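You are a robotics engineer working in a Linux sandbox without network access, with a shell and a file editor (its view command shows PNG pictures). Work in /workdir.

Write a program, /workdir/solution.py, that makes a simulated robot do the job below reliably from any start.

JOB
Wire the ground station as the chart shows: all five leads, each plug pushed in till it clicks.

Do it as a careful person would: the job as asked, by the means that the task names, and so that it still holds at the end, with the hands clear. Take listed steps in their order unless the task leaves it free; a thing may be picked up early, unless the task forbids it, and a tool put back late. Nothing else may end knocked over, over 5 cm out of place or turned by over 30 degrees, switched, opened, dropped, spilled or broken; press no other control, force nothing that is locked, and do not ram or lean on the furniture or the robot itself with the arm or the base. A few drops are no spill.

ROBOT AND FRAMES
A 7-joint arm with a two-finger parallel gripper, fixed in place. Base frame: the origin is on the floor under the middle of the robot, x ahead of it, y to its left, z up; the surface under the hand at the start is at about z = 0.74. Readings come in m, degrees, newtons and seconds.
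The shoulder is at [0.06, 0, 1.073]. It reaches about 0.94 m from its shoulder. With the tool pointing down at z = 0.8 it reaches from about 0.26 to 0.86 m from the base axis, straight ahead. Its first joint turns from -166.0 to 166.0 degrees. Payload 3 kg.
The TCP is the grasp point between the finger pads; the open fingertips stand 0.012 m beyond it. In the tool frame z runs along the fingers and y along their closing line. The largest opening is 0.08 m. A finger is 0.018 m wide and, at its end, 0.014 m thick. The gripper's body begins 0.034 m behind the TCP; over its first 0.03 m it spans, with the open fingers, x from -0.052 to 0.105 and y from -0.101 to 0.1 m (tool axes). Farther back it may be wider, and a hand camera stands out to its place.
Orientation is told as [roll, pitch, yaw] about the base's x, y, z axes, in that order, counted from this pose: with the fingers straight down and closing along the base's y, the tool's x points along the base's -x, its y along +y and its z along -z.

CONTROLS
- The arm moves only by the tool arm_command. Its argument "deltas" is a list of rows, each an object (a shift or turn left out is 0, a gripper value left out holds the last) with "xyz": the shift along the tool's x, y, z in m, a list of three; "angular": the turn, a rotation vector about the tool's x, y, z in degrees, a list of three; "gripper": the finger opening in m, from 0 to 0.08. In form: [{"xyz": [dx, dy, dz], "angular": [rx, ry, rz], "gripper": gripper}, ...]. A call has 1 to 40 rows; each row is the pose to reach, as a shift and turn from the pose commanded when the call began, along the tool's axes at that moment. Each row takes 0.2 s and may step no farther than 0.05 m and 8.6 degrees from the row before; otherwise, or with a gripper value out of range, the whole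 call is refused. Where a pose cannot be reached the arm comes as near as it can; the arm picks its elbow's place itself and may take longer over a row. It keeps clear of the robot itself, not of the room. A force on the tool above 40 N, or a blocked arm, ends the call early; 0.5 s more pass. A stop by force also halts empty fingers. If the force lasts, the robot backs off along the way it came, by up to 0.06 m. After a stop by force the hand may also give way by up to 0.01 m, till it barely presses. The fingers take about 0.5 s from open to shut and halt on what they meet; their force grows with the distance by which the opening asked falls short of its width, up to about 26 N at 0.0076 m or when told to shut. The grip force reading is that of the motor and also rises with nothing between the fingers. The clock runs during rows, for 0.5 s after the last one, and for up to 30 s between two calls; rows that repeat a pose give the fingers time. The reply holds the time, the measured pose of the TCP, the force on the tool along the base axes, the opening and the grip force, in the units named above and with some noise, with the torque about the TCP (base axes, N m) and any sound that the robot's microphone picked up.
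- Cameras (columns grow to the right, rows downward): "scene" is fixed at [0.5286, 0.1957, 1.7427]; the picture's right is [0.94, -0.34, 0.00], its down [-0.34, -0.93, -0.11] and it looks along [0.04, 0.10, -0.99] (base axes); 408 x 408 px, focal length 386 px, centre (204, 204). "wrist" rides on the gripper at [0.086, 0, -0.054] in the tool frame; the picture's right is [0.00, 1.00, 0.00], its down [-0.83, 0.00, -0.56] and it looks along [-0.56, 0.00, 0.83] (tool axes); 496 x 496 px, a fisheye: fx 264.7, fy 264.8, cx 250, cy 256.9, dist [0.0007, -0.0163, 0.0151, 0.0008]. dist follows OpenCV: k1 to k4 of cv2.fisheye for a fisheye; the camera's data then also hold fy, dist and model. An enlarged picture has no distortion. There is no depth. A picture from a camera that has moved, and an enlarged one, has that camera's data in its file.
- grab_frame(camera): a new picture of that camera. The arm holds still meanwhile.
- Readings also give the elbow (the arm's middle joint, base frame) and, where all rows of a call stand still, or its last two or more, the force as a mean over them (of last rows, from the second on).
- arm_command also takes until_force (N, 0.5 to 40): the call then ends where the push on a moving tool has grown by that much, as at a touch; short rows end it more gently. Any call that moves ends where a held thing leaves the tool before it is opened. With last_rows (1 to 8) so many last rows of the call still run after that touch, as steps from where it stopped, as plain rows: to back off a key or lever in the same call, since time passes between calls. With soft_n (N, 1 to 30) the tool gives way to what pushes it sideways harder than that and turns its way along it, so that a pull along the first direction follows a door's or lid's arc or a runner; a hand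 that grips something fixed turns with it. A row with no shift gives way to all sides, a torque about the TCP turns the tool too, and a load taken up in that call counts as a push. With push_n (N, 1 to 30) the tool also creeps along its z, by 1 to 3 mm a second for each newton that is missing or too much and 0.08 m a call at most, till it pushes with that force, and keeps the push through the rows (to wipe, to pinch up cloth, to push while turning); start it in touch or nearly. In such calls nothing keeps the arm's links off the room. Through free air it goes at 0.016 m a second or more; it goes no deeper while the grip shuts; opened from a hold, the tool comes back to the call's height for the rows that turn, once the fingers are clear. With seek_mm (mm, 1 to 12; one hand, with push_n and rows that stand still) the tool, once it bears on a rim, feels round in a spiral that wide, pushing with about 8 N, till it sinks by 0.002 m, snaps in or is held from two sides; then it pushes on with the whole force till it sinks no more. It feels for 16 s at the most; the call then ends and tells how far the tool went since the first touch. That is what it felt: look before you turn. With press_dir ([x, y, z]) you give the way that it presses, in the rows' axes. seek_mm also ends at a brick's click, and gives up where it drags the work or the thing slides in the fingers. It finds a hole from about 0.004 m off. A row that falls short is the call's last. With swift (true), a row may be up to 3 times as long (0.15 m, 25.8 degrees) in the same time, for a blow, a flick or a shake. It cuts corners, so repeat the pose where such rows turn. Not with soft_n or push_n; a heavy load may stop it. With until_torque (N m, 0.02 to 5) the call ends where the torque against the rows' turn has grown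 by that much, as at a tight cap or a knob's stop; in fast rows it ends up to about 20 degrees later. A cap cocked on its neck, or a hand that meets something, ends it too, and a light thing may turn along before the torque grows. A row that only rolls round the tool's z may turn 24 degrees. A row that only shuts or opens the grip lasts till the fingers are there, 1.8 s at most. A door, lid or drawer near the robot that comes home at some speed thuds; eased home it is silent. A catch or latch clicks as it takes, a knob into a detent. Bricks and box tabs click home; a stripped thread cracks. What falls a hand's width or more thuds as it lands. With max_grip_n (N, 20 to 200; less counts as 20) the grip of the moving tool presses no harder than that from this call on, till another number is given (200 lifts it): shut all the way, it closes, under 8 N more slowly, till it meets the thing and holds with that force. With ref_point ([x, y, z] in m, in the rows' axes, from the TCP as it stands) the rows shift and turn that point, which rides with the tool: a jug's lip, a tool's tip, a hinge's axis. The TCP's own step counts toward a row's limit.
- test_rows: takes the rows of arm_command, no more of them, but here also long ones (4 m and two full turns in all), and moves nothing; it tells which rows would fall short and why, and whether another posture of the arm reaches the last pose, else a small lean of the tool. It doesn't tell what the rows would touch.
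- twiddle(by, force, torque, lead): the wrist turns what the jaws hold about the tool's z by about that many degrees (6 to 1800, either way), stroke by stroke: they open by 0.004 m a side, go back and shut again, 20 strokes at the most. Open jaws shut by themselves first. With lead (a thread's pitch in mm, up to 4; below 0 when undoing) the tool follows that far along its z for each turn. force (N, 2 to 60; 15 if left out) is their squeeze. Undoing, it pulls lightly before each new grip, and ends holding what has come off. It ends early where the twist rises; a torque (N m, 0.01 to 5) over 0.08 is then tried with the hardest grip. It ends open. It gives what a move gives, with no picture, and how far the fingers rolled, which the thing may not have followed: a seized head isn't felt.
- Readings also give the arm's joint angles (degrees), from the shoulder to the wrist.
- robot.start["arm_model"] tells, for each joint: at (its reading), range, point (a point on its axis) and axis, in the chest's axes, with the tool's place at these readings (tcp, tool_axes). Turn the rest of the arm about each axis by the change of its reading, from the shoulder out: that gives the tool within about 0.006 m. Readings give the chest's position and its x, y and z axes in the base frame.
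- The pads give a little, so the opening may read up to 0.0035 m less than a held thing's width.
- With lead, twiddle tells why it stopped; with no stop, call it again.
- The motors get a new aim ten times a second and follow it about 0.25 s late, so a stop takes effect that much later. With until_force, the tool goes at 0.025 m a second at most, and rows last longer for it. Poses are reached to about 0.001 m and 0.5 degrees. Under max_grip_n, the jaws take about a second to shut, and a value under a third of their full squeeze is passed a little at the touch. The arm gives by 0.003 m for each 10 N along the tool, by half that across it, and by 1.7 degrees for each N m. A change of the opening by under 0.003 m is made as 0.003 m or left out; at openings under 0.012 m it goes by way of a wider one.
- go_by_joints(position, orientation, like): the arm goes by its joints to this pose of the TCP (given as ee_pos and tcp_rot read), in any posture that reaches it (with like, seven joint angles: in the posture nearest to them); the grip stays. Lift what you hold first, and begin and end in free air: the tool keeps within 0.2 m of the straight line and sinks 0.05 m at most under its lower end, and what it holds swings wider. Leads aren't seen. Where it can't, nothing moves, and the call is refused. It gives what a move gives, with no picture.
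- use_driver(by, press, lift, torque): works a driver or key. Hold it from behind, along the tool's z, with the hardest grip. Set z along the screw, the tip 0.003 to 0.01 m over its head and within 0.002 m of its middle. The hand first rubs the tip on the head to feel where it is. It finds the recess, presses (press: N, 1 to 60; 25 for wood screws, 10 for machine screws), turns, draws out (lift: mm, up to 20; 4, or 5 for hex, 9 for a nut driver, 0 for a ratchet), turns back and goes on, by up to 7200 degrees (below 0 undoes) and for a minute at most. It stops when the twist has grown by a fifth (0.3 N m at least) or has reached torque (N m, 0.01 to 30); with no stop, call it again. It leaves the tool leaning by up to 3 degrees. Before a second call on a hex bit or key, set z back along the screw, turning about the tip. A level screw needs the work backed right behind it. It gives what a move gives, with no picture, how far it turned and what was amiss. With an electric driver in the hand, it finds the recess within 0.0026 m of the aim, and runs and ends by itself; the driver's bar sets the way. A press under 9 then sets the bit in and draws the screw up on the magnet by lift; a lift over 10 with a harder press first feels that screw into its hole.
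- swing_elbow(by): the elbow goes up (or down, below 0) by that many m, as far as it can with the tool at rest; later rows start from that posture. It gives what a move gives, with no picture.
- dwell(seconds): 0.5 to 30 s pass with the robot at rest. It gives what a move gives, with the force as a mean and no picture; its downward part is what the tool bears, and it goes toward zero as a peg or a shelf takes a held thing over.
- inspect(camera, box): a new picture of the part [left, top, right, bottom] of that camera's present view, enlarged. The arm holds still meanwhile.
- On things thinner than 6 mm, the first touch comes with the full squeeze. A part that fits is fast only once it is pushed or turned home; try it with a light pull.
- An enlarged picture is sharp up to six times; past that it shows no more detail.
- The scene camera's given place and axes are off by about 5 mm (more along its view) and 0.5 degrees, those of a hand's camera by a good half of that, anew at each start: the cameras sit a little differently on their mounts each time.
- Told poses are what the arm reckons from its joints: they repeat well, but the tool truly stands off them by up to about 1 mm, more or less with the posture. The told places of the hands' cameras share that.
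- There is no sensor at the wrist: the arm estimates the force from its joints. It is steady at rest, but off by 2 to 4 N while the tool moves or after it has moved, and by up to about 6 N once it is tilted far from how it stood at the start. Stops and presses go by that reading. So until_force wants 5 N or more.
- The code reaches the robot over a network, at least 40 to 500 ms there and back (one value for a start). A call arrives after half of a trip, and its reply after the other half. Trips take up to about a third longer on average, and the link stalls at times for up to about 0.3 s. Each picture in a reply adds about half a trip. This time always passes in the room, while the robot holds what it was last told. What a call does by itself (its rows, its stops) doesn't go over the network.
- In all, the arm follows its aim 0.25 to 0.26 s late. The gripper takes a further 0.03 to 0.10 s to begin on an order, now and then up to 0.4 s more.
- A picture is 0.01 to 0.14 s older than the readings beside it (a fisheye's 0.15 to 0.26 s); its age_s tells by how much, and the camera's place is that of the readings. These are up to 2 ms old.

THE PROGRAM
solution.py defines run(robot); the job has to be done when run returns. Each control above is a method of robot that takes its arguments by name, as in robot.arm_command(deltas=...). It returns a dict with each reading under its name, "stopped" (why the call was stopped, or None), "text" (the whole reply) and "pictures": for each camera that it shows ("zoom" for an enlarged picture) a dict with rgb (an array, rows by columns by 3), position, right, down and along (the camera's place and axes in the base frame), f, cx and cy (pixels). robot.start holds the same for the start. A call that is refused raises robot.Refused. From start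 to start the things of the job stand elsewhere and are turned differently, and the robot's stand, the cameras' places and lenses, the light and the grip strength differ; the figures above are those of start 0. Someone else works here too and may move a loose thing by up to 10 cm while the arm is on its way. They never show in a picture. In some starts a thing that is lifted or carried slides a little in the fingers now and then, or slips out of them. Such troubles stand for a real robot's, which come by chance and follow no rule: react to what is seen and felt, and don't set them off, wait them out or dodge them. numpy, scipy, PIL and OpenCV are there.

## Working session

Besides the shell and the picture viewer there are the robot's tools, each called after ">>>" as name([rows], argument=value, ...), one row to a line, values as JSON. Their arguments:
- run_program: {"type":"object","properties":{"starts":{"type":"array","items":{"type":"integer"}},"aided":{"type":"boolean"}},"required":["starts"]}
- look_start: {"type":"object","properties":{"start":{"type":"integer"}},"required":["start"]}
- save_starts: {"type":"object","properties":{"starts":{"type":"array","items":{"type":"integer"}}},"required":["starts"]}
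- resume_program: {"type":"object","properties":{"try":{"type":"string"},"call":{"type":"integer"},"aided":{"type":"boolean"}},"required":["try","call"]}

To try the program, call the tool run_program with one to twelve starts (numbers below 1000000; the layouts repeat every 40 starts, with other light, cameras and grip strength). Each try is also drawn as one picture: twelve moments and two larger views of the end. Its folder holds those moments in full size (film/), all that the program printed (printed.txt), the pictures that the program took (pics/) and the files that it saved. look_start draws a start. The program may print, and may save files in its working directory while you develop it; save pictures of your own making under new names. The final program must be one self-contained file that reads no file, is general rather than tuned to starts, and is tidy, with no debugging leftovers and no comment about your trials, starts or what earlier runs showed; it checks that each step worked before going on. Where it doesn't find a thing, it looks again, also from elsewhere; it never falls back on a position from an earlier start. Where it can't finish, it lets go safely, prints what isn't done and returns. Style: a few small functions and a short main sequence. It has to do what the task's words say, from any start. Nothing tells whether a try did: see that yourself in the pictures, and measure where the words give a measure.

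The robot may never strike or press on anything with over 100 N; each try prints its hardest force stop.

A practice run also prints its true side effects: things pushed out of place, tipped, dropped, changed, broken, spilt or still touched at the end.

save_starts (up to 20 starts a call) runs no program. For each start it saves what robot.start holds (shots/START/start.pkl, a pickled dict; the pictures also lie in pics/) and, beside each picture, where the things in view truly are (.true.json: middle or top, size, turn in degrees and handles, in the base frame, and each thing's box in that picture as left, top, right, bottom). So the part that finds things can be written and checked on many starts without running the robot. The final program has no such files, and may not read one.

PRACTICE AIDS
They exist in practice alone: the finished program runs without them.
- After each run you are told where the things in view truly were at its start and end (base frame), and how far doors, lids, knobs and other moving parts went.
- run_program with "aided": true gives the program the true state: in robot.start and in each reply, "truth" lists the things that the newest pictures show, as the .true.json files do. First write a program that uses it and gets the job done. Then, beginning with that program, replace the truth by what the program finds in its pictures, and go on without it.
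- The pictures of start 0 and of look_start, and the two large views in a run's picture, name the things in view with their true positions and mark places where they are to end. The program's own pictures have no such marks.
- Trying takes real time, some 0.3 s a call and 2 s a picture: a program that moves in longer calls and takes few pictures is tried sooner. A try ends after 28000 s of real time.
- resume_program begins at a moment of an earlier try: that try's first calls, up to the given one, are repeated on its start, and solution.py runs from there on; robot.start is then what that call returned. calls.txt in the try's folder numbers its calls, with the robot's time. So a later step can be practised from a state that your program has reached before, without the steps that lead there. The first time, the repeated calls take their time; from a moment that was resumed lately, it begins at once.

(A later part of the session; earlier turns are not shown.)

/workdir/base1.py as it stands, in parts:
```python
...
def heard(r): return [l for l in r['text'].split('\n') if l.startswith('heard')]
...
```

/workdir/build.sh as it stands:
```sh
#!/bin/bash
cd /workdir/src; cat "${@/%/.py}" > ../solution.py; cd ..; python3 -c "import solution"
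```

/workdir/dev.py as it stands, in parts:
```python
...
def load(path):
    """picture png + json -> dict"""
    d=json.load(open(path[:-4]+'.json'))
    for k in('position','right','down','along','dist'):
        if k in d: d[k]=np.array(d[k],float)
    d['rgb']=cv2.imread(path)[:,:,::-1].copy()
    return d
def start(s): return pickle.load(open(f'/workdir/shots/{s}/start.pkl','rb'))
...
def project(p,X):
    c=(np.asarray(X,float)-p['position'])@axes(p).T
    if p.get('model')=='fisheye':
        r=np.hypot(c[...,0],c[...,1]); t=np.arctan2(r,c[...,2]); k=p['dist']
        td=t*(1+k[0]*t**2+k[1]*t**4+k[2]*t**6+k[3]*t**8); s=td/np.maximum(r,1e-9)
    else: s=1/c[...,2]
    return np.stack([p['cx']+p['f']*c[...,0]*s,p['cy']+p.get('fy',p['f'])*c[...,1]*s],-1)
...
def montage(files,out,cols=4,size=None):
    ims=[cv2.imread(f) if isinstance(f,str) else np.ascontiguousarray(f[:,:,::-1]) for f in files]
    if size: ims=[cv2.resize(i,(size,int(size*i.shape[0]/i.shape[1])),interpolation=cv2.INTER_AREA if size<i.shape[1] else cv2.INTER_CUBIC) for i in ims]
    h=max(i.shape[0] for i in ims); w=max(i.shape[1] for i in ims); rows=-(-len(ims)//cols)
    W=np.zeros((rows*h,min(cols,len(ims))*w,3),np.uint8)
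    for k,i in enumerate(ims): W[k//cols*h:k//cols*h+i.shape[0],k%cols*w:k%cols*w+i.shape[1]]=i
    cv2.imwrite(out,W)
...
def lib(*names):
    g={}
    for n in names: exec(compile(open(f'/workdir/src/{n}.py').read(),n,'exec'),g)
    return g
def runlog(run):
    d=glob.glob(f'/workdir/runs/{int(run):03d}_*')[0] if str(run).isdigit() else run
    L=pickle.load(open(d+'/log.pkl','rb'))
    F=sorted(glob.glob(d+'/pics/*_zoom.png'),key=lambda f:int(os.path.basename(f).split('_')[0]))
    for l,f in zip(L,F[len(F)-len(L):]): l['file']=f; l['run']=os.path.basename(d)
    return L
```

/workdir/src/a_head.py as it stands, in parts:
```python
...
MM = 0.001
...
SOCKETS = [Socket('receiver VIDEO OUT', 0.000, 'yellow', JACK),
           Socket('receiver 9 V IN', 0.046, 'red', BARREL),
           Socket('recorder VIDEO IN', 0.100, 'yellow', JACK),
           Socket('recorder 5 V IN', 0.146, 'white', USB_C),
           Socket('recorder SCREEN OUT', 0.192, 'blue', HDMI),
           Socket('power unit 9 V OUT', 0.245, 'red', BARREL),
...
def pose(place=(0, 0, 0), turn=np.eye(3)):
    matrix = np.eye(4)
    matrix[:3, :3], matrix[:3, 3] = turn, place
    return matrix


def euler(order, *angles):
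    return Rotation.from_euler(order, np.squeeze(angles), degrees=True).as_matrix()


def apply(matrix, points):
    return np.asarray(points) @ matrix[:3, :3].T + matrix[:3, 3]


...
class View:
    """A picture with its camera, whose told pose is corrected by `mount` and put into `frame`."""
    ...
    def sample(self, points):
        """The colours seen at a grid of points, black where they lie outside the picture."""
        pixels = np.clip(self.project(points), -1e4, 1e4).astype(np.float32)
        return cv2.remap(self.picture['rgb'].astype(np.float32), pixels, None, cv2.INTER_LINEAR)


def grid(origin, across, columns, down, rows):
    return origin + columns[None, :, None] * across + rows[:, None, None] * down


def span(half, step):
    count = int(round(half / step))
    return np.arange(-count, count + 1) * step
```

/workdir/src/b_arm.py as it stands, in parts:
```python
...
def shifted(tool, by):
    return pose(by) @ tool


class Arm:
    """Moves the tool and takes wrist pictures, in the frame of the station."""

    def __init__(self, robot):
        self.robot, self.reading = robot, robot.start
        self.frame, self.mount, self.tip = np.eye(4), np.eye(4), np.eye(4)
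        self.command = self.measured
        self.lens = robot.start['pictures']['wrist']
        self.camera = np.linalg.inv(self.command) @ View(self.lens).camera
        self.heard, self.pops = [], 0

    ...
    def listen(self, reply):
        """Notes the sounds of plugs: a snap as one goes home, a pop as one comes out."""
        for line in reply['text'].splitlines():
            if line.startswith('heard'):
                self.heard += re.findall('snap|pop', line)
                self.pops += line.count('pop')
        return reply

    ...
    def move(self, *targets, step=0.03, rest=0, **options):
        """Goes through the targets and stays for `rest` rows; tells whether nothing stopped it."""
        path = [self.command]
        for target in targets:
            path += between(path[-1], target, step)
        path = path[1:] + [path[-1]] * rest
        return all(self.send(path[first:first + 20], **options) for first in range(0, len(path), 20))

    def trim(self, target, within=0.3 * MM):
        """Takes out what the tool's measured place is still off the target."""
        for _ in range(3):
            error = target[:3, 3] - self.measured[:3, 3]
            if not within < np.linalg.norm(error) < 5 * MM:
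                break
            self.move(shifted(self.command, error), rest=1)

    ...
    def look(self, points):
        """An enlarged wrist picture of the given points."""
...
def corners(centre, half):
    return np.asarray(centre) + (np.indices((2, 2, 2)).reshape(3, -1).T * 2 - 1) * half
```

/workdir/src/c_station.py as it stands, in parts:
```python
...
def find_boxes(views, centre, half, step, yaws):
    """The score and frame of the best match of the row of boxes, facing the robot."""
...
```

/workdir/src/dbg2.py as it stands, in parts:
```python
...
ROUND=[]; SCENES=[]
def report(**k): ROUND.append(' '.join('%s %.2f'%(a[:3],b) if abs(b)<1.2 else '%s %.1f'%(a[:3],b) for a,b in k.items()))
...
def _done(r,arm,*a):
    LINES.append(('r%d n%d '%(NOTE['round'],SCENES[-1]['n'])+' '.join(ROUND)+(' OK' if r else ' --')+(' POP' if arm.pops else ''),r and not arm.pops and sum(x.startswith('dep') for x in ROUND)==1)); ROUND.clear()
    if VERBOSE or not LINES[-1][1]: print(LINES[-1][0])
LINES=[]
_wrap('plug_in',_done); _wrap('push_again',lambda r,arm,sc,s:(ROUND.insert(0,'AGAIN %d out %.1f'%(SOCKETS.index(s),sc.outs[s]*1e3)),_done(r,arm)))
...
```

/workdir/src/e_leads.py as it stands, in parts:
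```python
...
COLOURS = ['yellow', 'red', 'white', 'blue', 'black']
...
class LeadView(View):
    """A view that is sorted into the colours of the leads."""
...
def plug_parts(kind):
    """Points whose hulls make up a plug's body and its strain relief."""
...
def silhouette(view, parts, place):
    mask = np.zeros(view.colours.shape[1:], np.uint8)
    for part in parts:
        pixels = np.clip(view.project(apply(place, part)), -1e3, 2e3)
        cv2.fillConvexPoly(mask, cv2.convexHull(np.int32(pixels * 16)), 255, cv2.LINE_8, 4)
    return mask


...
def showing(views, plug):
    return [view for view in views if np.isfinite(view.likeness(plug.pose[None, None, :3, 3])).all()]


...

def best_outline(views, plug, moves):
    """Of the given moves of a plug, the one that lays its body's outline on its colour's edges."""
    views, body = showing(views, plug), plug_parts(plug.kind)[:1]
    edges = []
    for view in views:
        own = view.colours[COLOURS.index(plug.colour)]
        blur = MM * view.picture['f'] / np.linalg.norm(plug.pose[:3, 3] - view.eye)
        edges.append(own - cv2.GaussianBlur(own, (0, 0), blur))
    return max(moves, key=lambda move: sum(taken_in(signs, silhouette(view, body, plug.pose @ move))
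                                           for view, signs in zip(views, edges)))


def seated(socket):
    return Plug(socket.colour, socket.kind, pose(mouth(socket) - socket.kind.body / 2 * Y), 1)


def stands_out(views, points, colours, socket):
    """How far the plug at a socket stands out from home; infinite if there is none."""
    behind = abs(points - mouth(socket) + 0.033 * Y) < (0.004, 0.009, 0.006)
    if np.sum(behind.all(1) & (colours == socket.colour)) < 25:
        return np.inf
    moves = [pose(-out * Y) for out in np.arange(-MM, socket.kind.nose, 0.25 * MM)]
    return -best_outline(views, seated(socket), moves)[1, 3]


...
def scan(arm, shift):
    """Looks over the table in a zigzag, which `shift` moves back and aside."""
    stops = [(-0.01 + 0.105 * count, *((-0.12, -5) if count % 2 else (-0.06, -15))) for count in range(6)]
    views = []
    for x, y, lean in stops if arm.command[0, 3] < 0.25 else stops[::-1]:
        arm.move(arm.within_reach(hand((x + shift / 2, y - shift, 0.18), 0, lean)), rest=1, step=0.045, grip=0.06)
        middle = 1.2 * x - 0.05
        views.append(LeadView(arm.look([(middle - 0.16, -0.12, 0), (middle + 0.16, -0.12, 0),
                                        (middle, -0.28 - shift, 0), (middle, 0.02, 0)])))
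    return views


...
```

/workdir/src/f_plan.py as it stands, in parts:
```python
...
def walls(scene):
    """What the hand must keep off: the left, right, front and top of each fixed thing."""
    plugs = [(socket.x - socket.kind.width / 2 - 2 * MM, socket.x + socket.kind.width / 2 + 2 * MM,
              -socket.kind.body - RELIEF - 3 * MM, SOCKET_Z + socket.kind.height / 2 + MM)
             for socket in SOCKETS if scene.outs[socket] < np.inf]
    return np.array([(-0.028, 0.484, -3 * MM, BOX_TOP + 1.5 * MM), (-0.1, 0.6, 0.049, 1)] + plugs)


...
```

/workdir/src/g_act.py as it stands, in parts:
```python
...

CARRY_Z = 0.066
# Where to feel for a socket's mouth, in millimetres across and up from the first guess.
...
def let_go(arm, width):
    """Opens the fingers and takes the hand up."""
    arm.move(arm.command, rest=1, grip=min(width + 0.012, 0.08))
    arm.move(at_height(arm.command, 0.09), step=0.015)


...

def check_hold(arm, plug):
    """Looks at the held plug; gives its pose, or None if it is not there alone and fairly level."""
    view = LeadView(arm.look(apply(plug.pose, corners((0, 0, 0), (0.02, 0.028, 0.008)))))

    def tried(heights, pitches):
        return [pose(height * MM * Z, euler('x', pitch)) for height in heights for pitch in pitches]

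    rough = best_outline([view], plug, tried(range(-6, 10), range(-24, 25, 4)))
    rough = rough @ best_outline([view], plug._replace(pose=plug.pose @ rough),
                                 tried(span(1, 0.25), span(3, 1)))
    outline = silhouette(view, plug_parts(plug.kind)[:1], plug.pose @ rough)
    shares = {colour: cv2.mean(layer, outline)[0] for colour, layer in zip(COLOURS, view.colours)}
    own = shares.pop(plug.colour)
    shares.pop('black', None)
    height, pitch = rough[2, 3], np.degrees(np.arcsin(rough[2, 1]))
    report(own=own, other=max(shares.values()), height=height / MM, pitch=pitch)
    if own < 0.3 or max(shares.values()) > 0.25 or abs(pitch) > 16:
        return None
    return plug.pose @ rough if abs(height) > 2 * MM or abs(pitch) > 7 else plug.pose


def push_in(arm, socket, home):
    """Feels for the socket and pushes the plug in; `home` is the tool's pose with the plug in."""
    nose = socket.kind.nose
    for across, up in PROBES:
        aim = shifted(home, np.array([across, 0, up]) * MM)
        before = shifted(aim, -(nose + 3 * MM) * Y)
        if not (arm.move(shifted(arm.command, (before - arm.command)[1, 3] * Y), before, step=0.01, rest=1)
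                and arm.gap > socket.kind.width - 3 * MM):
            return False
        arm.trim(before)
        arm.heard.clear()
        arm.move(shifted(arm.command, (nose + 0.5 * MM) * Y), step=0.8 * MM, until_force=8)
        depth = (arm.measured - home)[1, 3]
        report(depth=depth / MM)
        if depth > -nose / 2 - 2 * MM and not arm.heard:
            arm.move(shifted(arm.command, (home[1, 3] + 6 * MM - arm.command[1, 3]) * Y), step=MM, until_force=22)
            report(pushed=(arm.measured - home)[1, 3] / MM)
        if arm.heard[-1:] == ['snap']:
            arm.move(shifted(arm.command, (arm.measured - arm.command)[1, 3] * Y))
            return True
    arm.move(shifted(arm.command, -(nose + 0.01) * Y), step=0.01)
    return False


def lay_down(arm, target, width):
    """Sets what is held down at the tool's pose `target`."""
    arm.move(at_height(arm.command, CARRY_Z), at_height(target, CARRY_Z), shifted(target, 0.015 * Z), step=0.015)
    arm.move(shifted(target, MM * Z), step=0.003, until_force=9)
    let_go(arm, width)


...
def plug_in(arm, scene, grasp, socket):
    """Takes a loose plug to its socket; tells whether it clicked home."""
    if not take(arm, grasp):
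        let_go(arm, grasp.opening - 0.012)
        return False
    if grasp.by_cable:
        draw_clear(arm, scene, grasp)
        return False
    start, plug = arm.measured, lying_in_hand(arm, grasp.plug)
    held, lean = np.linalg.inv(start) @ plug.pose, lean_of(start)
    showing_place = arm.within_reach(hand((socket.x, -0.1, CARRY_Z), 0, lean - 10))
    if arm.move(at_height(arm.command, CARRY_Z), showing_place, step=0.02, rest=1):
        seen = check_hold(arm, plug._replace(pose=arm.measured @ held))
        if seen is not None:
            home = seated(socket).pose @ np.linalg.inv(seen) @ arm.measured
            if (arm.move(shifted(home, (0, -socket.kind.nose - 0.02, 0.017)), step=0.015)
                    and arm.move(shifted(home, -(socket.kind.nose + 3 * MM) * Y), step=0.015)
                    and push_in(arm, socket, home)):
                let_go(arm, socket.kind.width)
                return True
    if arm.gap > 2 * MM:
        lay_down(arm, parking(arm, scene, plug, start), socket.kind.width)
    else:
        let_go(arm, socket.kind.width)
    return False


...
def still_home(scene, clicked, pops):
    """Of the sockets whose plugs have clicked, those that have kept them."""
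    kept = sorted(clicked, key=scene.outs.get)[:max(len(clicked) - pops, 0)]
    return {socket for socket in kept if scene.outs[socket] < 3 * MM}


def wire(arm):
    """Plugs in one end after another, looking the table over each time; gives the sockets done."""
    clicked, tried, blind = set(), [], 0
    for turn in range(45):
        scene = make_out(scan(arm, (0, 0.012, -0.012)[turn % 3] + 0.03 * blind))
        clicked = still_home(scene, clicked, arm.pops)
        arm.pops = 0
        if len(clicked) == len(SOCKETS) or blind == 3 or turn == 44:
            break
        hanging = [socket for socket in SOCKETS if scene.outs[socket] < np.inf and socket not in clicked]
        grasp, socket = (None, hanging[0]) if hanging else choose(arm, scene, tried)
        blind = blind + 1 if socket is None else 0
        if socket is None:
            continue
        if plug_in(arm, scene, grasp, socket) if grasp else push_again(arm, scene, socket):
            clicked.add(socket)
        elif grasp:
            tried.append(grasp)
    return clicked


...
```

>>> run_program(starts=[5])

```text
start 5: the program ran to its end; ended at 2140 s after 1431 calls; force stops 0; side effects: none; picture: runs/019_start5/film.png
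truly, at the start (base frame, m): yellow lead middle [0.319, 0.477, 0.742]; yellow lead plug middle [0.393, 0.544, 0.745], turned -62.0 degrees; yellow lead plug middle [0.416, 0.502, 0.745], turned -62.0 degrees; red lead middle [0.377, 0.453, 0.744]; red lead plug middle [0.486, 0.503, 0.745], turned -82.0 degrees; red lead plug middle [0.493, 0.455, 0.745], turned -82.0 degrees; white lead middle [0.505, 0.344, 0.742]; white lead plug middle [0.558, 0.431, 0.744], turned -45.0 degrees; white lead plug middle [0.592, 0.396, 0.744], turned -45.0 degrees; blue lead middle [0.512, 0.201, 0.742]; blue lead plug middle [0.558, 0.308, 0.745], turned -35.0 degrees; blue lead plug middle [0.598, 0.281, 0.745], turned -35.0 degrees; black lead middle [0.702, 0.168, 0.742]; black lead plug middle [0.729, 0.262, 0.745], turned -30.0 degrees; black lead plug middle [0.771, 0.238, 0.745], turned -30.0 degrees
truly, at the end (base frame, m): yellow lead middle [0.36, 0.544, 0.752]; yellow lead plug middle [0.45, 0.617, 0.776], turned -45.0 degrees; yellow lead plug middle [0.446, 0.505, 0.745], turned -87.0 degrees; red lead middle [0.378, 0.453, 0.742]; red lead plug middle [0.487, 0.502, 0.745], turned -82.0 degrees; red lead plug middle [0.493, 0.455, 0.745], turned -82.0 degrees; white lead middle [0.504, 0.346, 0.742]; white lead plug middle [0.558, 0.431, 0.744], turned -46.0 degrees; white lead plug middle [0.592, 0.397, 0.744], turned -45.0 degrees; blue lead middle [0.5, 0.243, 0.742]; blue lead plug middle [0.582, 0.337, 0.745], turned -48.0 degrees; blue lead plug middle [0.606, 0.279, 0.745], turned -57.0 degrees; black lead middle [0.626, 0.216, 0.742]; black lead plug middle [0.712, 0.273, 0.746], turned -66.0 degrees; black lead plug middle [0.713, 0.234, 0.745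], turned -57.0 degrees; lithium cell middle [0.99, 0.049, 0.779], turned 135.0 degrees
 dep -13.7 dep -6.4 pus -0.50 OK POP
r21 n796 AGAIN 0 out 1.0 | dz 0.2 gap -1.4 | dep -5.9 pus -0.15 OK POP
r22 n824 AGAIN 0 out 1.3 | dz 0.4 gap -1.4 | dep -7.5 pus -1.7 OK POP
r23 n847 AGAIN 0 out 0.8 | dz -0.6 gap -1.4 | dep -6.3 pus -1.14 OK POP
r24 n871 AGAIN 0 out 0.8 | dz 0.5 gap -1.4 | dep -12.1 dep -5.1 pus 0.34 OK POP
r25 n901 AGAIN 0 out 1.3 | dz 0.0 gap -1.4 | dep -6.9 pus -1.07 OK POP
r26 n927 AGAIN 0 out 0.8 | dz -0.1 gap -1.4 | dep -6.9 pus -1.2 OK POP
r27 n953 AGAIN 0 out 1.0 | dz 0.3 gap -1.4 | dep -7.7 pus -1.6 OK POP
r28 n981 AGAIN 0 out 0.8 | dz 0.2 gap -1.4 | dep -6.2 pus -0.36 OK POP
r29 n1006 AGAIN 0 out 1.5 | dz 0.3 gap -1.4 | dep -7.7 pus -1.6 OK POP
r30 n1034 AGAIN 0 out 0.8 | dz 0.7 gap -1.2 | dep -13.2 dep -6.7 pus -0.50 OK POP
r31 n1067 AGAIN 0 out 1.7 | dz 0.0 gap -1.4 | dep -6.5 pus -0.50 OK POP
r32 n1093 AGAIN 0 out 1.0 | dz -0.5 gap -1.7 | dep -6.5 pus -0.50 OK POP
r33 n1118 AGAIN 0 out 0.5 | dz 1.0 gap -1.2 | dep -6.9 pus -0.57 OK POP
r34 n1143 AGAIN 0 out 0.5 | dz 0.3 gap -1.4 | dep -6.1 pus -0.79 OK POP
r35 n1170 AGAIN 0 out 0.8 | dz -0.5 gap -1.4 | dep -6.4 pus -0.50 OK POP
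r36 n1198 AGAIN 0 out 1.0 | dz 0.1 gap -1.4 | dep -6.9 pus -0.93 OK POP
r37 n1226 AGAIN 0 out 0.2 | dz -0.2 gap -1.4 | dep -6.6 pus -0.29 OK POP
r38 n1249 AGAIN 0 out 0.8 | dz 0.6 gap -1.4 | dep -6.6 pus -0.64 OK POP
r39 n1276 AGAIN 0 out 0.8 | dz 0.2 gap -1.4 | dep -7.1 pus -1.14 OK POP
r40 n1304 AGAIN 0 out 0.8 | dz 0.4 gap -1.4 | dep -9.7 dep -9.2 dep -14.7 dep -6.5 pus -0.58 OK POP
r41 n1344 AGAIN 0 out 1.0 | dz 0.1 gap -1.4 | dep -6.9 pus -0.78 OK POP
r42 n1372 AGAIN 0 out 0.5 | dz 0.4 gap -1.4 | dep -6.4 pus -0.50 OK POP
r43 n1400 AGAIN 0 out 0.5 | dz 0.5 gap -1.4 | dep -12.5 dep -5.2 pus 0.06 OK POP
Not done: the yellow lead is not plugged into receiver VIDEO OUT.
Not done: the red lead is not plugged into receiver 9 V IN.
Not done: the yellow lead is not plugged into recorder VIDEO IN.
Not done: the white lead is not plugged into recorder 5 V IN.
Not done: the blue lead is not plugged into recorder SCREEN OUT.
Not done: the red lead is not plugged into power unit 9 V OUT.
Not done: the white lead is not plugged into power unit 5 V OUT.
Not done: the black lead is not plugged into power unit 12 V OUT.
Not done: the blue lead is not plugged into monitor SCREEN IN.
Not done: the black lead is not plugged into monitor 12 V IN.
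0 of 10 plugs have clicked home.
rounds 44 cal 35 0.12 outs [0.5, inf, inf, inf, inf, inf, inf, inf, inf, inf] real 1344
```

```bash
cd /workdir && head -12 runs/019_start5/printed.txt | cut -c1-260
```

```text
r0 n38 0 yel (9,-105,5) h-16 s1.23 c0.2 a-3 | dz -0.0 gap -1.4 | own 0.78 oth 0.00 hei 0.50 pit 3.0 dep -6.6 pus -0.78 OK
r1 n69 4 blu (294,-152,4) h9 s1.15 c0.2 a-3 | dz 0.3 gap -1.0 | own 0.98 oth 0.01 hei 0.25 pit 0.00 dep -6.4 dep -9.0 dep -9.5 dep -8.5 dep -9.1 dep -9.4 dep -9.2 park (310,-99) --
r2 n130 4 blu (309,-99,5) h0 s1.12 c0.5 a-3 | dz 0.2 gap -1.0 | own 0.97 oth 0.01 hei -0.25 pit 0.00 dep -6.6 dep -8.2 dep -8.5 dep -7.3 dep -8.2 dep -8.7 dep -8.7 park (300,-119) --
r3 n187 9 bla (494,-51,4) h15 s1.22 c0.4 a-3 l3 | dz -0.0 gap -1.4 | own 0.98 oth 0.01 hei -3.0 pit -2.0 dep -8.2 dep -8.4 dep -5.3 pus 1.3 OK
r4 n224 8 blu (351,-118,4) h-13 s1.14 c1.3 a0 | dz -0.3 gap -1.0 | own 0.98 oth 0.01 hei 1.2 pit 0.00 dep -7.1 dep -8.7 dep -7.4 dep -7.7 dep -7.0 dep -9.1 dep -8.9 park (349,-139) --
r5 n287 AGAIN 9 out 8.8 | dz -0.0 gap -1.4 | dep -8.2 dep -11.4 dep -11.3 dep -11.3 dep -11.7 dep -11.9 dep -11.3 -- POP
r6 n342 AGAIN 0 out 0.2 | dz -0.7 gap -1.7 | dep -9.6 dep -12.2 dep -11.6 dep -5.2 pus 0.77 OK POP
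r7 n382 AGAIN 0 out 0.5 | dz 0.2 gap -1.4 | dep -6.2 pus -0.64 OK POP
r8 n410 AGAIN 0 out 0.5 | dz 0.4 gap -1.4 | dep -10.4 dep -8.8 dep -13.7 dep -6.2 pus -0.37 OK POP
r9 n450 AGAIN 0 out 1.5 | dz 0.4 gap -1.4 | dep -7.1 pus -1.5 OK POP
r10 n476 AGAIN 0 out 1.3 | dz 0.2 gap -1.4 | dep -7.1 pus -0.86 OK POP
r11 n504 AGAIN 0 out 1.7 | dz 0.6 gap -1.2 | dep -7.5 pus -5.8 dep -7.4 pus -1.4 OK POP
```

```bash
cd /workdir && cat > tmp/rv.py <<'E'
from dev import *
import sys,time
g=lib('a_head','b_arm','c_station','d_survey','e_leads','f_plan'); globals().update({k:v for k,v in g.items() if k not in('project',)})
def rundir(r): return r if '/' in str(r) else sorted(glob.glob('runs/%s'%r if '_' in str(r) else 'runs/%03d_*'%int(r)))[0]
def views_of(ls): return [LeadView(View(load(l['file']),l['frame'],l['mount'])) for l in ls]
def rounds(d):
    L=runlog(rundir(d)); out=[]; prev=None
    for l in L:
        if l['tag']=='scan':
            if prev!='scan' or len(out[-1]['scan'])==6: out.append(dict(scan=[],other=[]))
            out[-1]['scan'].append(l)
        elif out: out[-1]['other'].append(l)
        prev=l['tag']
    return out
def outline(v,p,colour=(255,0,255),im=None,n=2):
    im=v.picture['rgb'].copy() if im is None else im
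    cs,_=cv2.findContours(silhouette(v,plug_parts(p.kind)[:n],p.pose),cv2.RETR_EXTERNAL,cv2.CHAIN_APPROX_NONE); cv2.drawContours(im,cs,-1,colour,1); return im
def crop(v,im,c,half,size=300):
    u=v.project(np.array(c)); r=half*v.picture['f']/np.linalg.norm(c-v.eye)
    M=np.array([[size/2/r,0,size/2-u[0]*size/2/r],[0,size/2/r,size/2-u[1]*size/2/r]])
    return cv2.warpAffine(im,M,(size,size),flags=cv2.INTER_CUBIC)
E
cat > tmp/t8.py <<'E'
from rv import *
R=rounds(19); ims=[]
for k in (4,5):
    V=views_of(R[k]['scan']); p=seated(SOCKETS[9])
    for v in showing(V,p): ims.append(crop(v,outline(v,p),p.pose[:3,3],0.04))
ims+= [cv2.resize(load(R[k]['other'][0]['file'])['rgb'],(300,300)) for k in (3,1)]
ims+= [cv2.resize(load(l['file'])['rgb'],(300,300)) for l in R[5]['scan']]
montage(ims,'tmp/m.png',6)
E
./py tmp/t8.py
```

```text
(no output)
```

View /workdir/tmp/m.png

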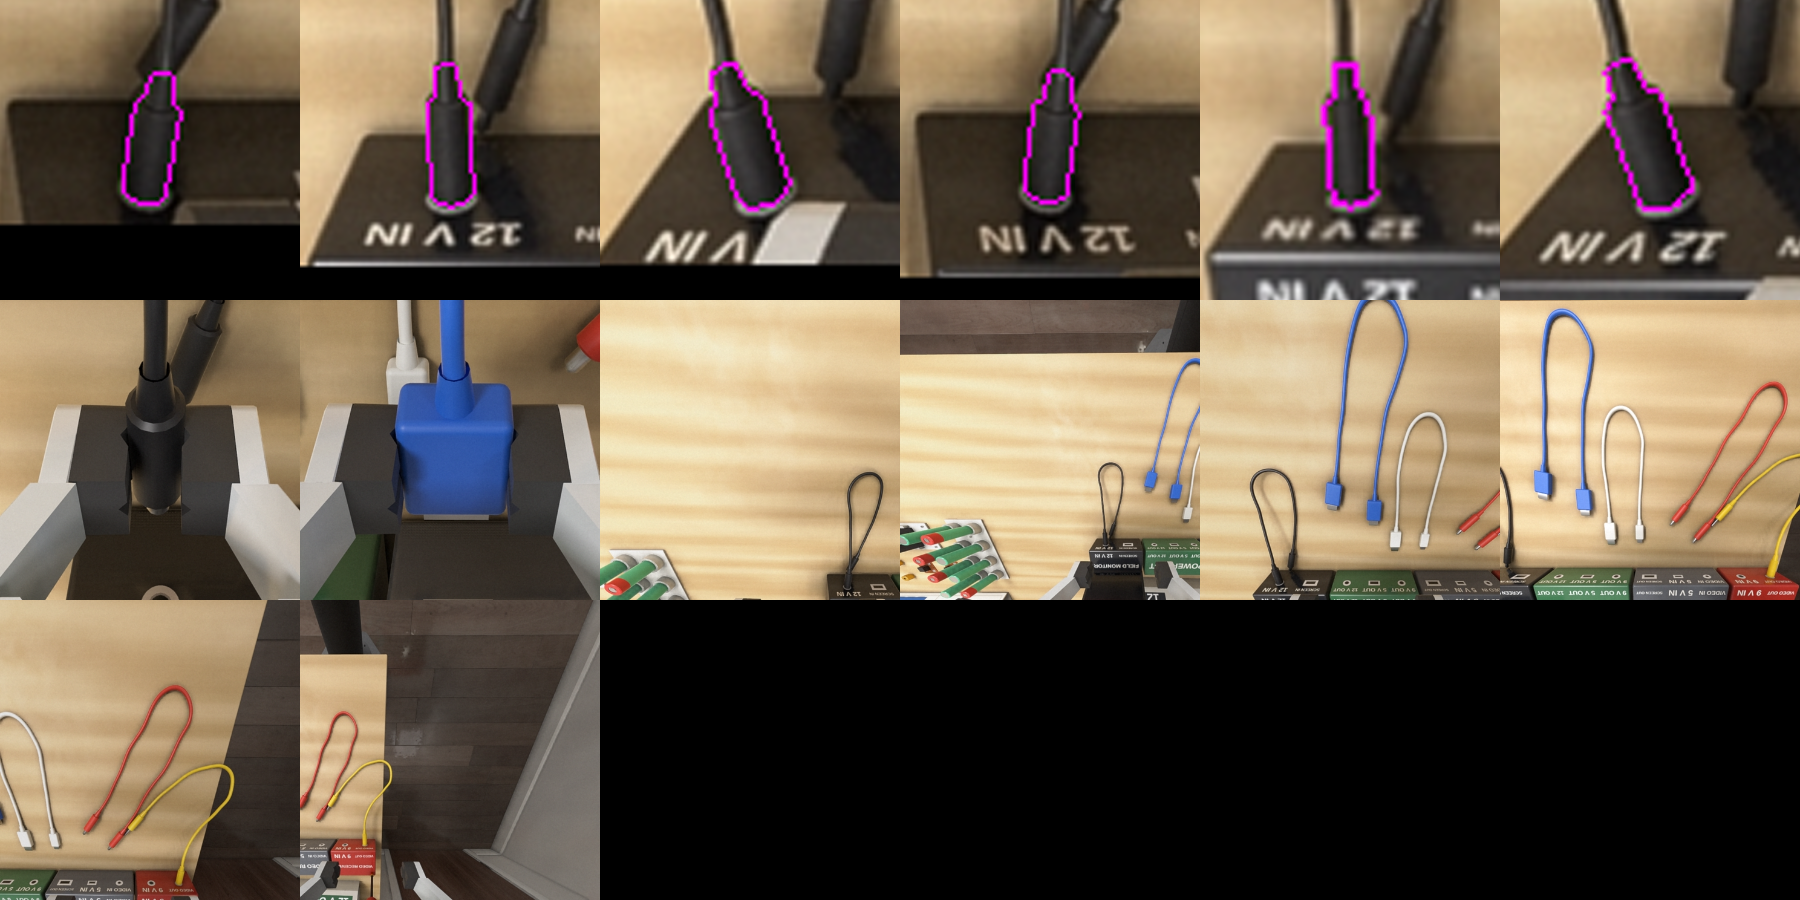

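```bash
cd /workdir && cat > tmp/t9.py <<'E'
from rv import *
ims=[]
for s in range(0,40,3):
    st=start(s); V=[View(p) for p in st['pictures'].values()]
    sc,fr=max((find_boxes(v,(0.2,0),0.95,0.008,range(-180,180,4)) for v in (V,V[:1])),key=lambda f:f[0])
    v=View(st['pictures']['scene'],fr)
    im=v.sample(grid(np.array([0.65,0,0.02]),X,span(0.3,0.002),-Y,span(0.25,0.002))).astype(np.uint8)
    for x in (0.5,0.6,0.7): cv2.line(im,(int((x-0.35)/0.002),0),(int((x-0.35)/0.002),250),(255,0,255))
    cv2.line(im,(0,125),(300,125),(255,0,255)); ims.append(im)
montage(ims,'tmp/m.png',5)
E
./py tmp/t9.py
```

```text
(no output)
```

View /workdir/tmp/m.png

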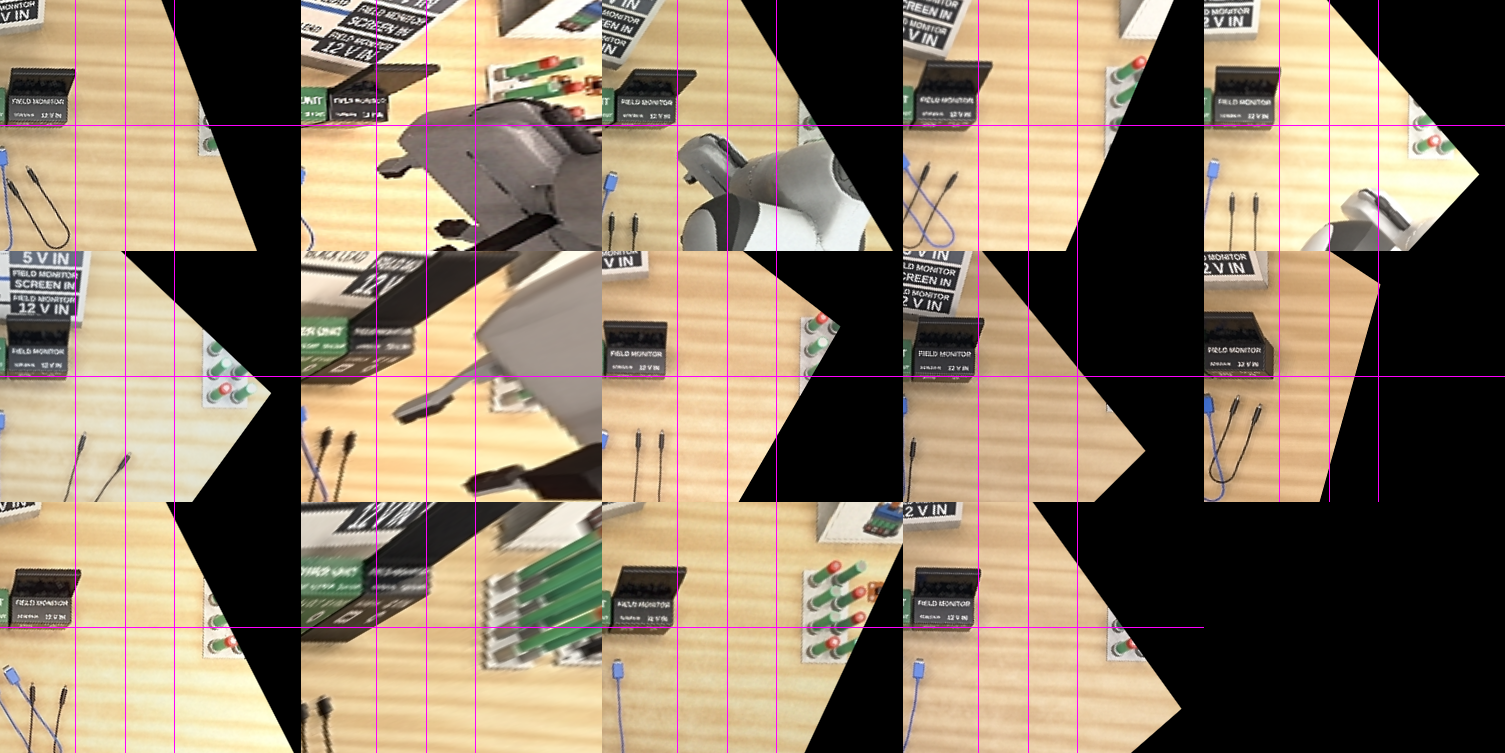

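```bash
cd /workdir && python3 - <<'E'
def sub(p,*pairs):
    s=open(p).read()
    for a,b in pairs:
        assert a in s,a
        s=s.replace(a,b)
    open(p,'w').write(s)
sub('src/b_arm.py',("self.heard, self.pops = [], 0","self.heard = []"),("                self.pops += line.count('pop')\n",""))
sub('src/f_plan.py',("(-0.1, 0.6, 0.049, 1)] + plugs)","(-0.1, 1, 0.049, 1), (0.73, 1, -0.08, 1)]\n                    + plugs)"))
sub('src/e_leads.py',("""        middle = 1.2 * x - 0.05
        views.append(LeadView(arm.look([(middle - 0.16, -0.12, 0), (middle + 0.16, -0.12, 0),
                                        (middle, -0.28 - shift, 0), (middle, 0.02, 0)])))
""","""        middle, half = np.clip(1.15 * x - 0.02, 0.06, 0.52), 0.15 + abs(shift)
        views.append(LeadView(arm.look([(middle - half, -0.12, 0), (middle + half, -0.12, 0),
                                        (middle, -0.1 - half, 0), (middle, 0, 0.03)])))
"""),
("def best_outline(views, plug, moves):","def best_outline(views, plug, parts, moves):"),
("the one that lays its body's outline on","the one that lays its parts' outline on"),
("views, body = showing(views, plug), plug_parts(plug.kind)[:1]\n    edges = []","views, edges = showing(views, plug), []"),
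("silhouette(view, body, plug.pose @ move)","silhouette(view, parts, plug.pose @ move)"),
("np.arange(-MM, socket.kind.nose, 0.25 * MM)]\n    return -best_outline(views, seated(socket), moves)","np.arange(0, 6, 0.25) * MM]\n    return -best_outline(views, seated(socket), plug_parts(socket.kind), moves)"))
s=open('src/g_act.py').read()
a=s[s.index("def check_hold("):s.index("def lay_down(")]
b='''def check_hold(arm, plug):
    """Looks at the held plug; gives its likely poses, none if it is not there alone and fairly level."""
    view = LeadView(arm.look(apply(plug.pose, corners((0, 0, 0), (0.02, 0.028, 0.008)))))
    body, slip = plug_parts(plug.kind)[:1], np.eye(4)
    for heights, pitches in ((range(-6, 10), range(-24, 25, 4)), (span(1, 0.25), span(3, 1))):
        slip = best_outline([view], plug, body, [slip @ pose(height * MM * Z, euler('x', pitch))
                                                 for height in heights for pitch in pitches])
    outline = silhouette(view, body, plug.pose @ slip)
    shares = {colour: cv2.mean(layer, outline)[0] for colour, layer in zip(COLOURS, view.colours)}
    own = shares.pop(plug.colour)
    shares.pop('black', None)
    height, pitch = slip[2, 3], np.degrees(np.arcsin(slip[2, 1]))
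    report(own=own, other=max(shares.values()), height=height / MM, pitch=pitch)
    if own < 0.3 or max(shares.values()) > 0.25 or abs(pitch) > 16:
        return []
    if abs(height) < 2 * MM and abs(pitch) < 7:
        return [plug.pose]
    return [plug.pose @ slip, plug.pose][::-1 if plug.colour == 'black' else 1]


def push_once(arm, kind, home):
    """Pushes the held plug at its socket; `home` is the tool's pose with the plug in."""
    before = shifted(home, -(kind.nose + 4 * MM) * Y)
    arm.move(shifted(arm.command, min((before - arm.command)[1, 3], 0) * Y), before, step=0.01, rest=1)
    arm.trim(before)
    lag = arm.command[:3, 3] - before[:3, 3]
    arm.move(shifted(arm.command, 2 * MM * Y))
    first = len(arm.heard)
    if kind.round:
        arm.move(shifted(home, lag - (kind.nose - 5 * MM) * Y), step=0.8 * MM, until_force=11)
        report(depth=(arm.measured - home)[1, 3] / MM)
    if not kind.round or (arm.measured - home)[1, 3] > 1.3 * MM - kind.nose:
        arm.move(shifted(home, lag + 5.5 * MM * Y), step=1.2 * MM, until_force=23)
        report(pushed=(arm.measured - home)[1, 3] / MM)
    arm.move(shifted(arm.command, (arm.measured - arm.command)[1, 3] * Y))
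    return arm.heard[first:][-1:] == ['snap']


def push_in(arm, kind, guesses):
    """Tries each guess of the tool's pose at home, then round about it, till the plug clicks."""
    earlier = list(arm.heard)
    done = any(arm.gap > kind.width - 3 * MM and push_once(arm, kind, shifted(home, MM * (across * X + up * Z)))
               for across, up in PROBES for home in guesses)
    if not done:
        arm.move(shifted(arm.command, -(kind.nose + 0.01) * Y), step=0.01)
    arm.heard = earlier
    return done


'''
s=s.replace(a,b)
a=s[s.index("        seen = check_hold("):s.index("    if arm.gap > 2 * MM:")]
b='''        guesses = [seated(socket).pose @ np.linalg.inv(seen) @ arm.measured
                   for seen in check_hold(arm, plug._replace(pose=arm.measured @ held))]
        if (guesses and arm.move(shifted(guesses[0], (0, -socket.kind.nose - 0.02, 0.017)), step=0.015)
                and push_in(arm, socket.kind, guesses)):
            let_go(arm, socket.kind.width)
            return True
'''
s=s.replace(a,b).replace("push_in(arm, socket, home)","push_in(arm, socket.kind, [home])")
s=s.replace('''    kept = sorted(clicked, key=scene.outs.get)[:max(len(clicked) - pops, 0)]
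    return {socket for socket in kept if scene.outs[socket] < 3 * MM}''','''    kept = sorted(clicked, key=scene.outs.get)[:max(len(clicked) - pops, 0)]
    return {socket for socket in kept if scene.outs[socket] < np.inf}''')
s=s.replace("""clicked, arm.pops)
        arm.pops = 0
""","""clicked, arm.heard.count('pop'))
        arm.heard = []
""").replace("range(45)","range(ROUNDS + 1)").replace("turn == 44","turn == ROUNDS").replace("CARRY_Z = 0.066","CARRY_Z, ROUNDS = 0.066, 45")
open('src/g_act.py','w').write(s)
sub('src/dbg2.py',("(' POP' if arm.pops else ''),r and not arm.pops and sum(x.startswith('dep') for x in ROUND)==1)","(' POP' if 'pop' in arm.heard else ''),r and 'pop' not in arm.heard and sum(x.startswith('dep') for x in ROUND)<=1 and sum(x.startswith('pus') for x in ROUND)==1)"),("LINES=[]","LINES=[]; ROUNDS=22"))
E
./build.sh a_head b_arm c_station d_survey e_leads f_plan g_act dbg dbg2 verbose
```

```text
(no output)
```

>>> run_program(starts=[5])

```text
start 5: the program ran to its end; ended at 913 s after 629 calls; force stops 0; side effects: none; picture: runs/020_start5/film.png
truly, at the start (base frame, m): yellow lead middle [0.319, 0.477, 0.742]; yellow lead plug middle [0.393, 0.544, 0.745], turned -62.0 degrees; yellow lead plug middle [0.416, 0.502, 0.745], turned -62.0 degrees; red lead middle [0.377, 0.453, 0.744]; red lead plug middle [0.486, 0.503, 0.745], turned -82.0 degrees; red lead plug middle [0.493, 0.455, 0.745], turned -82.0 degrees; white lead middle [0.505, 0.344, 0.742]; white lead plug middle [0.558, 0.431, 0.744], turned -45.0 degrees; white lead plug middle [0.592, 0.396, 0.744], turned -45.0 degrees; blue lead middle [0.512, 0.201, 0.742]; blue lead plug middle [0.558, 0.308, 0.745], turned -35.0 degrees; blue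 lead plug middle [0.598, 0.281, 0.745], turned -35.0 degrees; black lead middle [0.702, 0.168, 0.742]; black lead plug middle [0.729, 0.262, 0.745], turned -30.0 degrees; black lead plug middle [0.771, 0.238, 0.745], turned -30.0 degrees
truly, at the end (base frame, m): yellow lead middle [0.418, 0.517, 0.76]; yellow lead plug middle [0.45, 0.617, 0.776], turned -45.0 degrees; yellow lead plug middle [0.521, 0.546, 0.776], turned -45.0 degrees; red lead middle [0.477, 0.44, 0.759]; red lead plug middle [0.48, 0.582, 0.776], turned -45.0 degrees; red lead plug middle [0.621, 0.442, 0.776], turned -46.0 degrees; white lead middle [0.566, 0.344, 0.751]; white lead plug middle [0.57, 0.448, 0.744], turned -21.0 degrees; white lead plug middle [0.654, 0.41, 0.776], turned -45.0 degrees; blue lead middle [0.604, 0.33, 0.762]; blue lead plug middle [0.583, 0.479, 0.776], turned -45.0 degrees; blue lead plug middle [0.723, 0.247, 0.748], turned -55.0 degrees; black lead middle [0.663, 0.272, 0.758]; black lead plug middle [0.686, 0.376, 0.776], turned -45.0 degrees; black lead plug middle [0.766, 0.296, 0.775], turned -45.0 degrees; wiring chart middle [0.779, 0.613, 0.888], turned -47.0 degrees
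r0 n38 0 yel (9,-105,4) h-16 s1.26 c0.2 a-3 | dz -0.1 gap -1.4 | own 0.79 oth 0.00 hei -0.51 pit 10.0 dep -14.2 dep -9.7 pus -0.22 OK
r1 n77 9 bla (495,-52,5) h15 s1.22 c0.2 a-3 | dz -0.2 gap -1.4 | own 0.98 oth 0.01 hei -2.2 pit -10.0 dep -6.1 pus 0.13 OK
r2 n109 4 blu (295,-152,5) h9 s1.00 c0.2 a-3 | dz 0.2 gap -1.0 | own 0.99 oth 0.01 hei -0.25 pit 0.00 pus -0.13 OK
r3 n138 6 whi (256,-66,4) h0 s1.15 c0.2 a-3 | dz -0.1 gap -0.9 | own 0.89 oth 0.00 hei 1.00 pit 5.0 pus -0.09 OK
r4 n169 8 blu (341,-137,6) h-58 s1.10 c0.2 a-3 | dz 0.2 gap -1.0 | own 0.98 oth 0.00 hei 1.00 pit -1.00 pus -1.4 OK
r5 n197 5 red (143,-94,6) h-36 s1.23 c0.2 a-3 | dz -0.4 gap -1.4 | own 0.91 oth 0.00 hei -0.25 pit 8.0 dep -9.8 dep -6.4 pus -0.50 OK
r6 n236 AGAIN 9 out 0.0 | dz -0.4 gap -1.6 | dep -5.6 pus 0.10 OK
r7 n265 2 yel (77,-90,5) h-40 s1.26 c0.2 a-3 | dz 0.5 gap -1.4 | own 0.77 oth 0.00 hei 0.25 pit 3.0 dep -8.5 pus -0.78 OK
r8 n296 1 red (108,-66,5) h28 s1.17 c2.5 a-3 l3 e(15,-4,13) | dz 9.5 gap 6.4 MISS | --
r9 n317 7 bla (437,-21,5) h-16 s1.10 c6.3 CABLE a-40 | dz 0.8 gap -1.7 | park (410,-119) --
r10 n339 7 bla (370,-114,4) h36 s1.05 c2.0 a-3 e(8,-11,5) | dz 0.0 gap -1.1 | own 0.97 oth 0.01 hei 0.25 pit 4.0 dep -7.3 pus -1.4 OK
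r11 n369 1 red (108,-63,5) h31 s1.14 c6.0 CABLE a-40 m8 | dz 0.3 gap -1.4 | park (140,-79) --
r12 n389 1 red (134,-78,5) h30 s1.28 c0.2 a-3 | dz -0.2 gap -1.1 | own 0.92 oth 0.00 hei -1.8 pit 7.0 dep -7.1 pus -3.9 dep -6.3 pus 0.59 OK
r13 n428 7 bla (-49,-40,8) h-7 s0.84 c1.9 a-3 m10 | dz -0.4 gap -11.0 MISS | --
r14 n446 AGAIN 7 out 0.0 | dz -0.7 gap -1.4 | dep -5.7 pus -0.02 OK
r15 n475 3 whi (212,-47,4) h25 s1.05 c9.3 CABLE a-37 e(28,-10,13) | dz 3.6 gap -4.0 MISS | --
r16 n495 7 bla (-47,-44,9) h3 s0.85 c1.3 a-3 | dz 0.4 gap -11.0 MISS | --
r17 n516 AGAIN 7 out 0.2 | dz -0.2 gap -1.4 | dep -5.9 pus -0.23 OK
r18 n542 7 bla (-49,-28,7) h3 s0.87 c0.8 a-3 | dz 0.1 gap -11.0 MISS | --
r19 n563 7 bla (-57,-33,10) h3 s0.83 c1.6 a-3 | dz 0.5 gap -11.0 MISS | --
r20 n584 AGAIN 7 out 0.0 | dz 0.3 gap -1.4 | dep -6.1 pus -0.43 OK
r21 n611 8 blu (450,-86,11) h-9 s0.88 c7.8 CABLE a-37 m-44 z28 e(-12,-9,0) | dz 0.2 gap -4.0 MISS | --
Not done: the white lead is not plugged into recorder 5 V IN.
Not done: the black lead is not plugged into power unit 12 V OUT.
Not done: the blue lead is not plugged into monitor SCREEN IN.
7 of 10 plugs have clicked home.
rounds 22 cal 35 0.18 outs [0.5, 0.0, 0.2, inf, 0.0, 0.0, 0.0, inf, inf, 0.0] real 649
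```

```bash
cd /workdir && ls runs/020_start5 && sed -n '60,62p' runs/020_start5/calls.txt | cut -c1-300; grep -n -i "heard\|pop" runs/020_start5/calls.txt | cut -c1-60 | head -40
cat >> tmp/rv.py <<'E'
from vis import topmap
def show(run,ks,out='tmp/m.png',half=0.07,cols=6,size=300,at=None):
    d=rundir(run); R=rounds(d); S=pickle.load(open(d+'/scenes.pkl','rb')); ims=[]
    for k in ks:
        sc=S[k]; V=views_of(R[k]['scan'])
        c=np.array(at) if at is not None else sc['grasp'][0][:3,3]*(1,1,0.4)
        W=sorted(V,key=lambda v:abs(v.eye[0]-c[0]))[:2]
        quads=[]
        if 'grasp' in sc:
            tool,entry,op=sc['grasp']
            quads=[(apply(t,[(x*9*MM,s*(op/2+y),12*MM) for x,y in((-1,0),(1,0),(1,14*MM),(-1,14*MM))]),col) for t,col in((entry,(0,160,0)),(tool,(0,255,255))) for s in(-1,1)]
        for v in W:
            im=crop(v,v.picture['rgb'],c,half,size); u=v.project(c); r=half*v.picture['f']/np.linalg.norm(c-v.eye)
            for q,col in quads: cv2.polylines(im,[np.int32((v.project(q)-u)*size/2/r+size/2)],True,col,1)
            cv2.putText(im,'r%d'%k,(3,15),0,0.5,(255,0,255),1); ims.append(im)
        im=np.full((size,size,3),60,np.uint8); px=lambda p:np.int32((np.asarray(p)[...,:2]-c[:2])*(-1,1)*size/2/half+size/2)
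        PAL=dict(yellow=(255,255,0),red=(255,0,0),white=(255,255,255),blue=(0,80,255),black=(0,255,0))
        for i in np.argsort(sc['points'][:,2]):
            p=sc['points'][i]; cv2.circle(im,tuple(px(p).tolist()),2,(np.array(PAL[sc['colours'][i]])*(0.35+0.65*min(p[2]/0.036,1))).tolist(),-1)
        for q,col in quads: cv2.polylines(im,[px(q)],True,col,1)
        for colr,kd,P,s in sc['plugs']:
            w,l=kd[1]/2,kd[3]/2; cv2.polylines(im,[px(apply(P,[(-w,-l,0),(w,-l,0),(w,l,0),(0,l+kd[4],0),(-w,l,0)]))],True,(255,0,255),1)
        ims.append(im)
    montage(ims,out,cols)
if __name__=='__main__': show(sys.argv[1],[int(k) for k in sys.argv[2:]])
E
sed -i 's/^from vis import topmap//' tmp/rv.py; ./py tmp/rv.py 20 8 9 10 11 15 21
```

```text
calls.txt
film
film.png
lines.txt
log.pkl
pics
printed.txt
scenes.pkl
sight.pkl
solution.py
60 89.1 s arm_command
61 91.6 s arm_command
62 94.7 s arm_command
```

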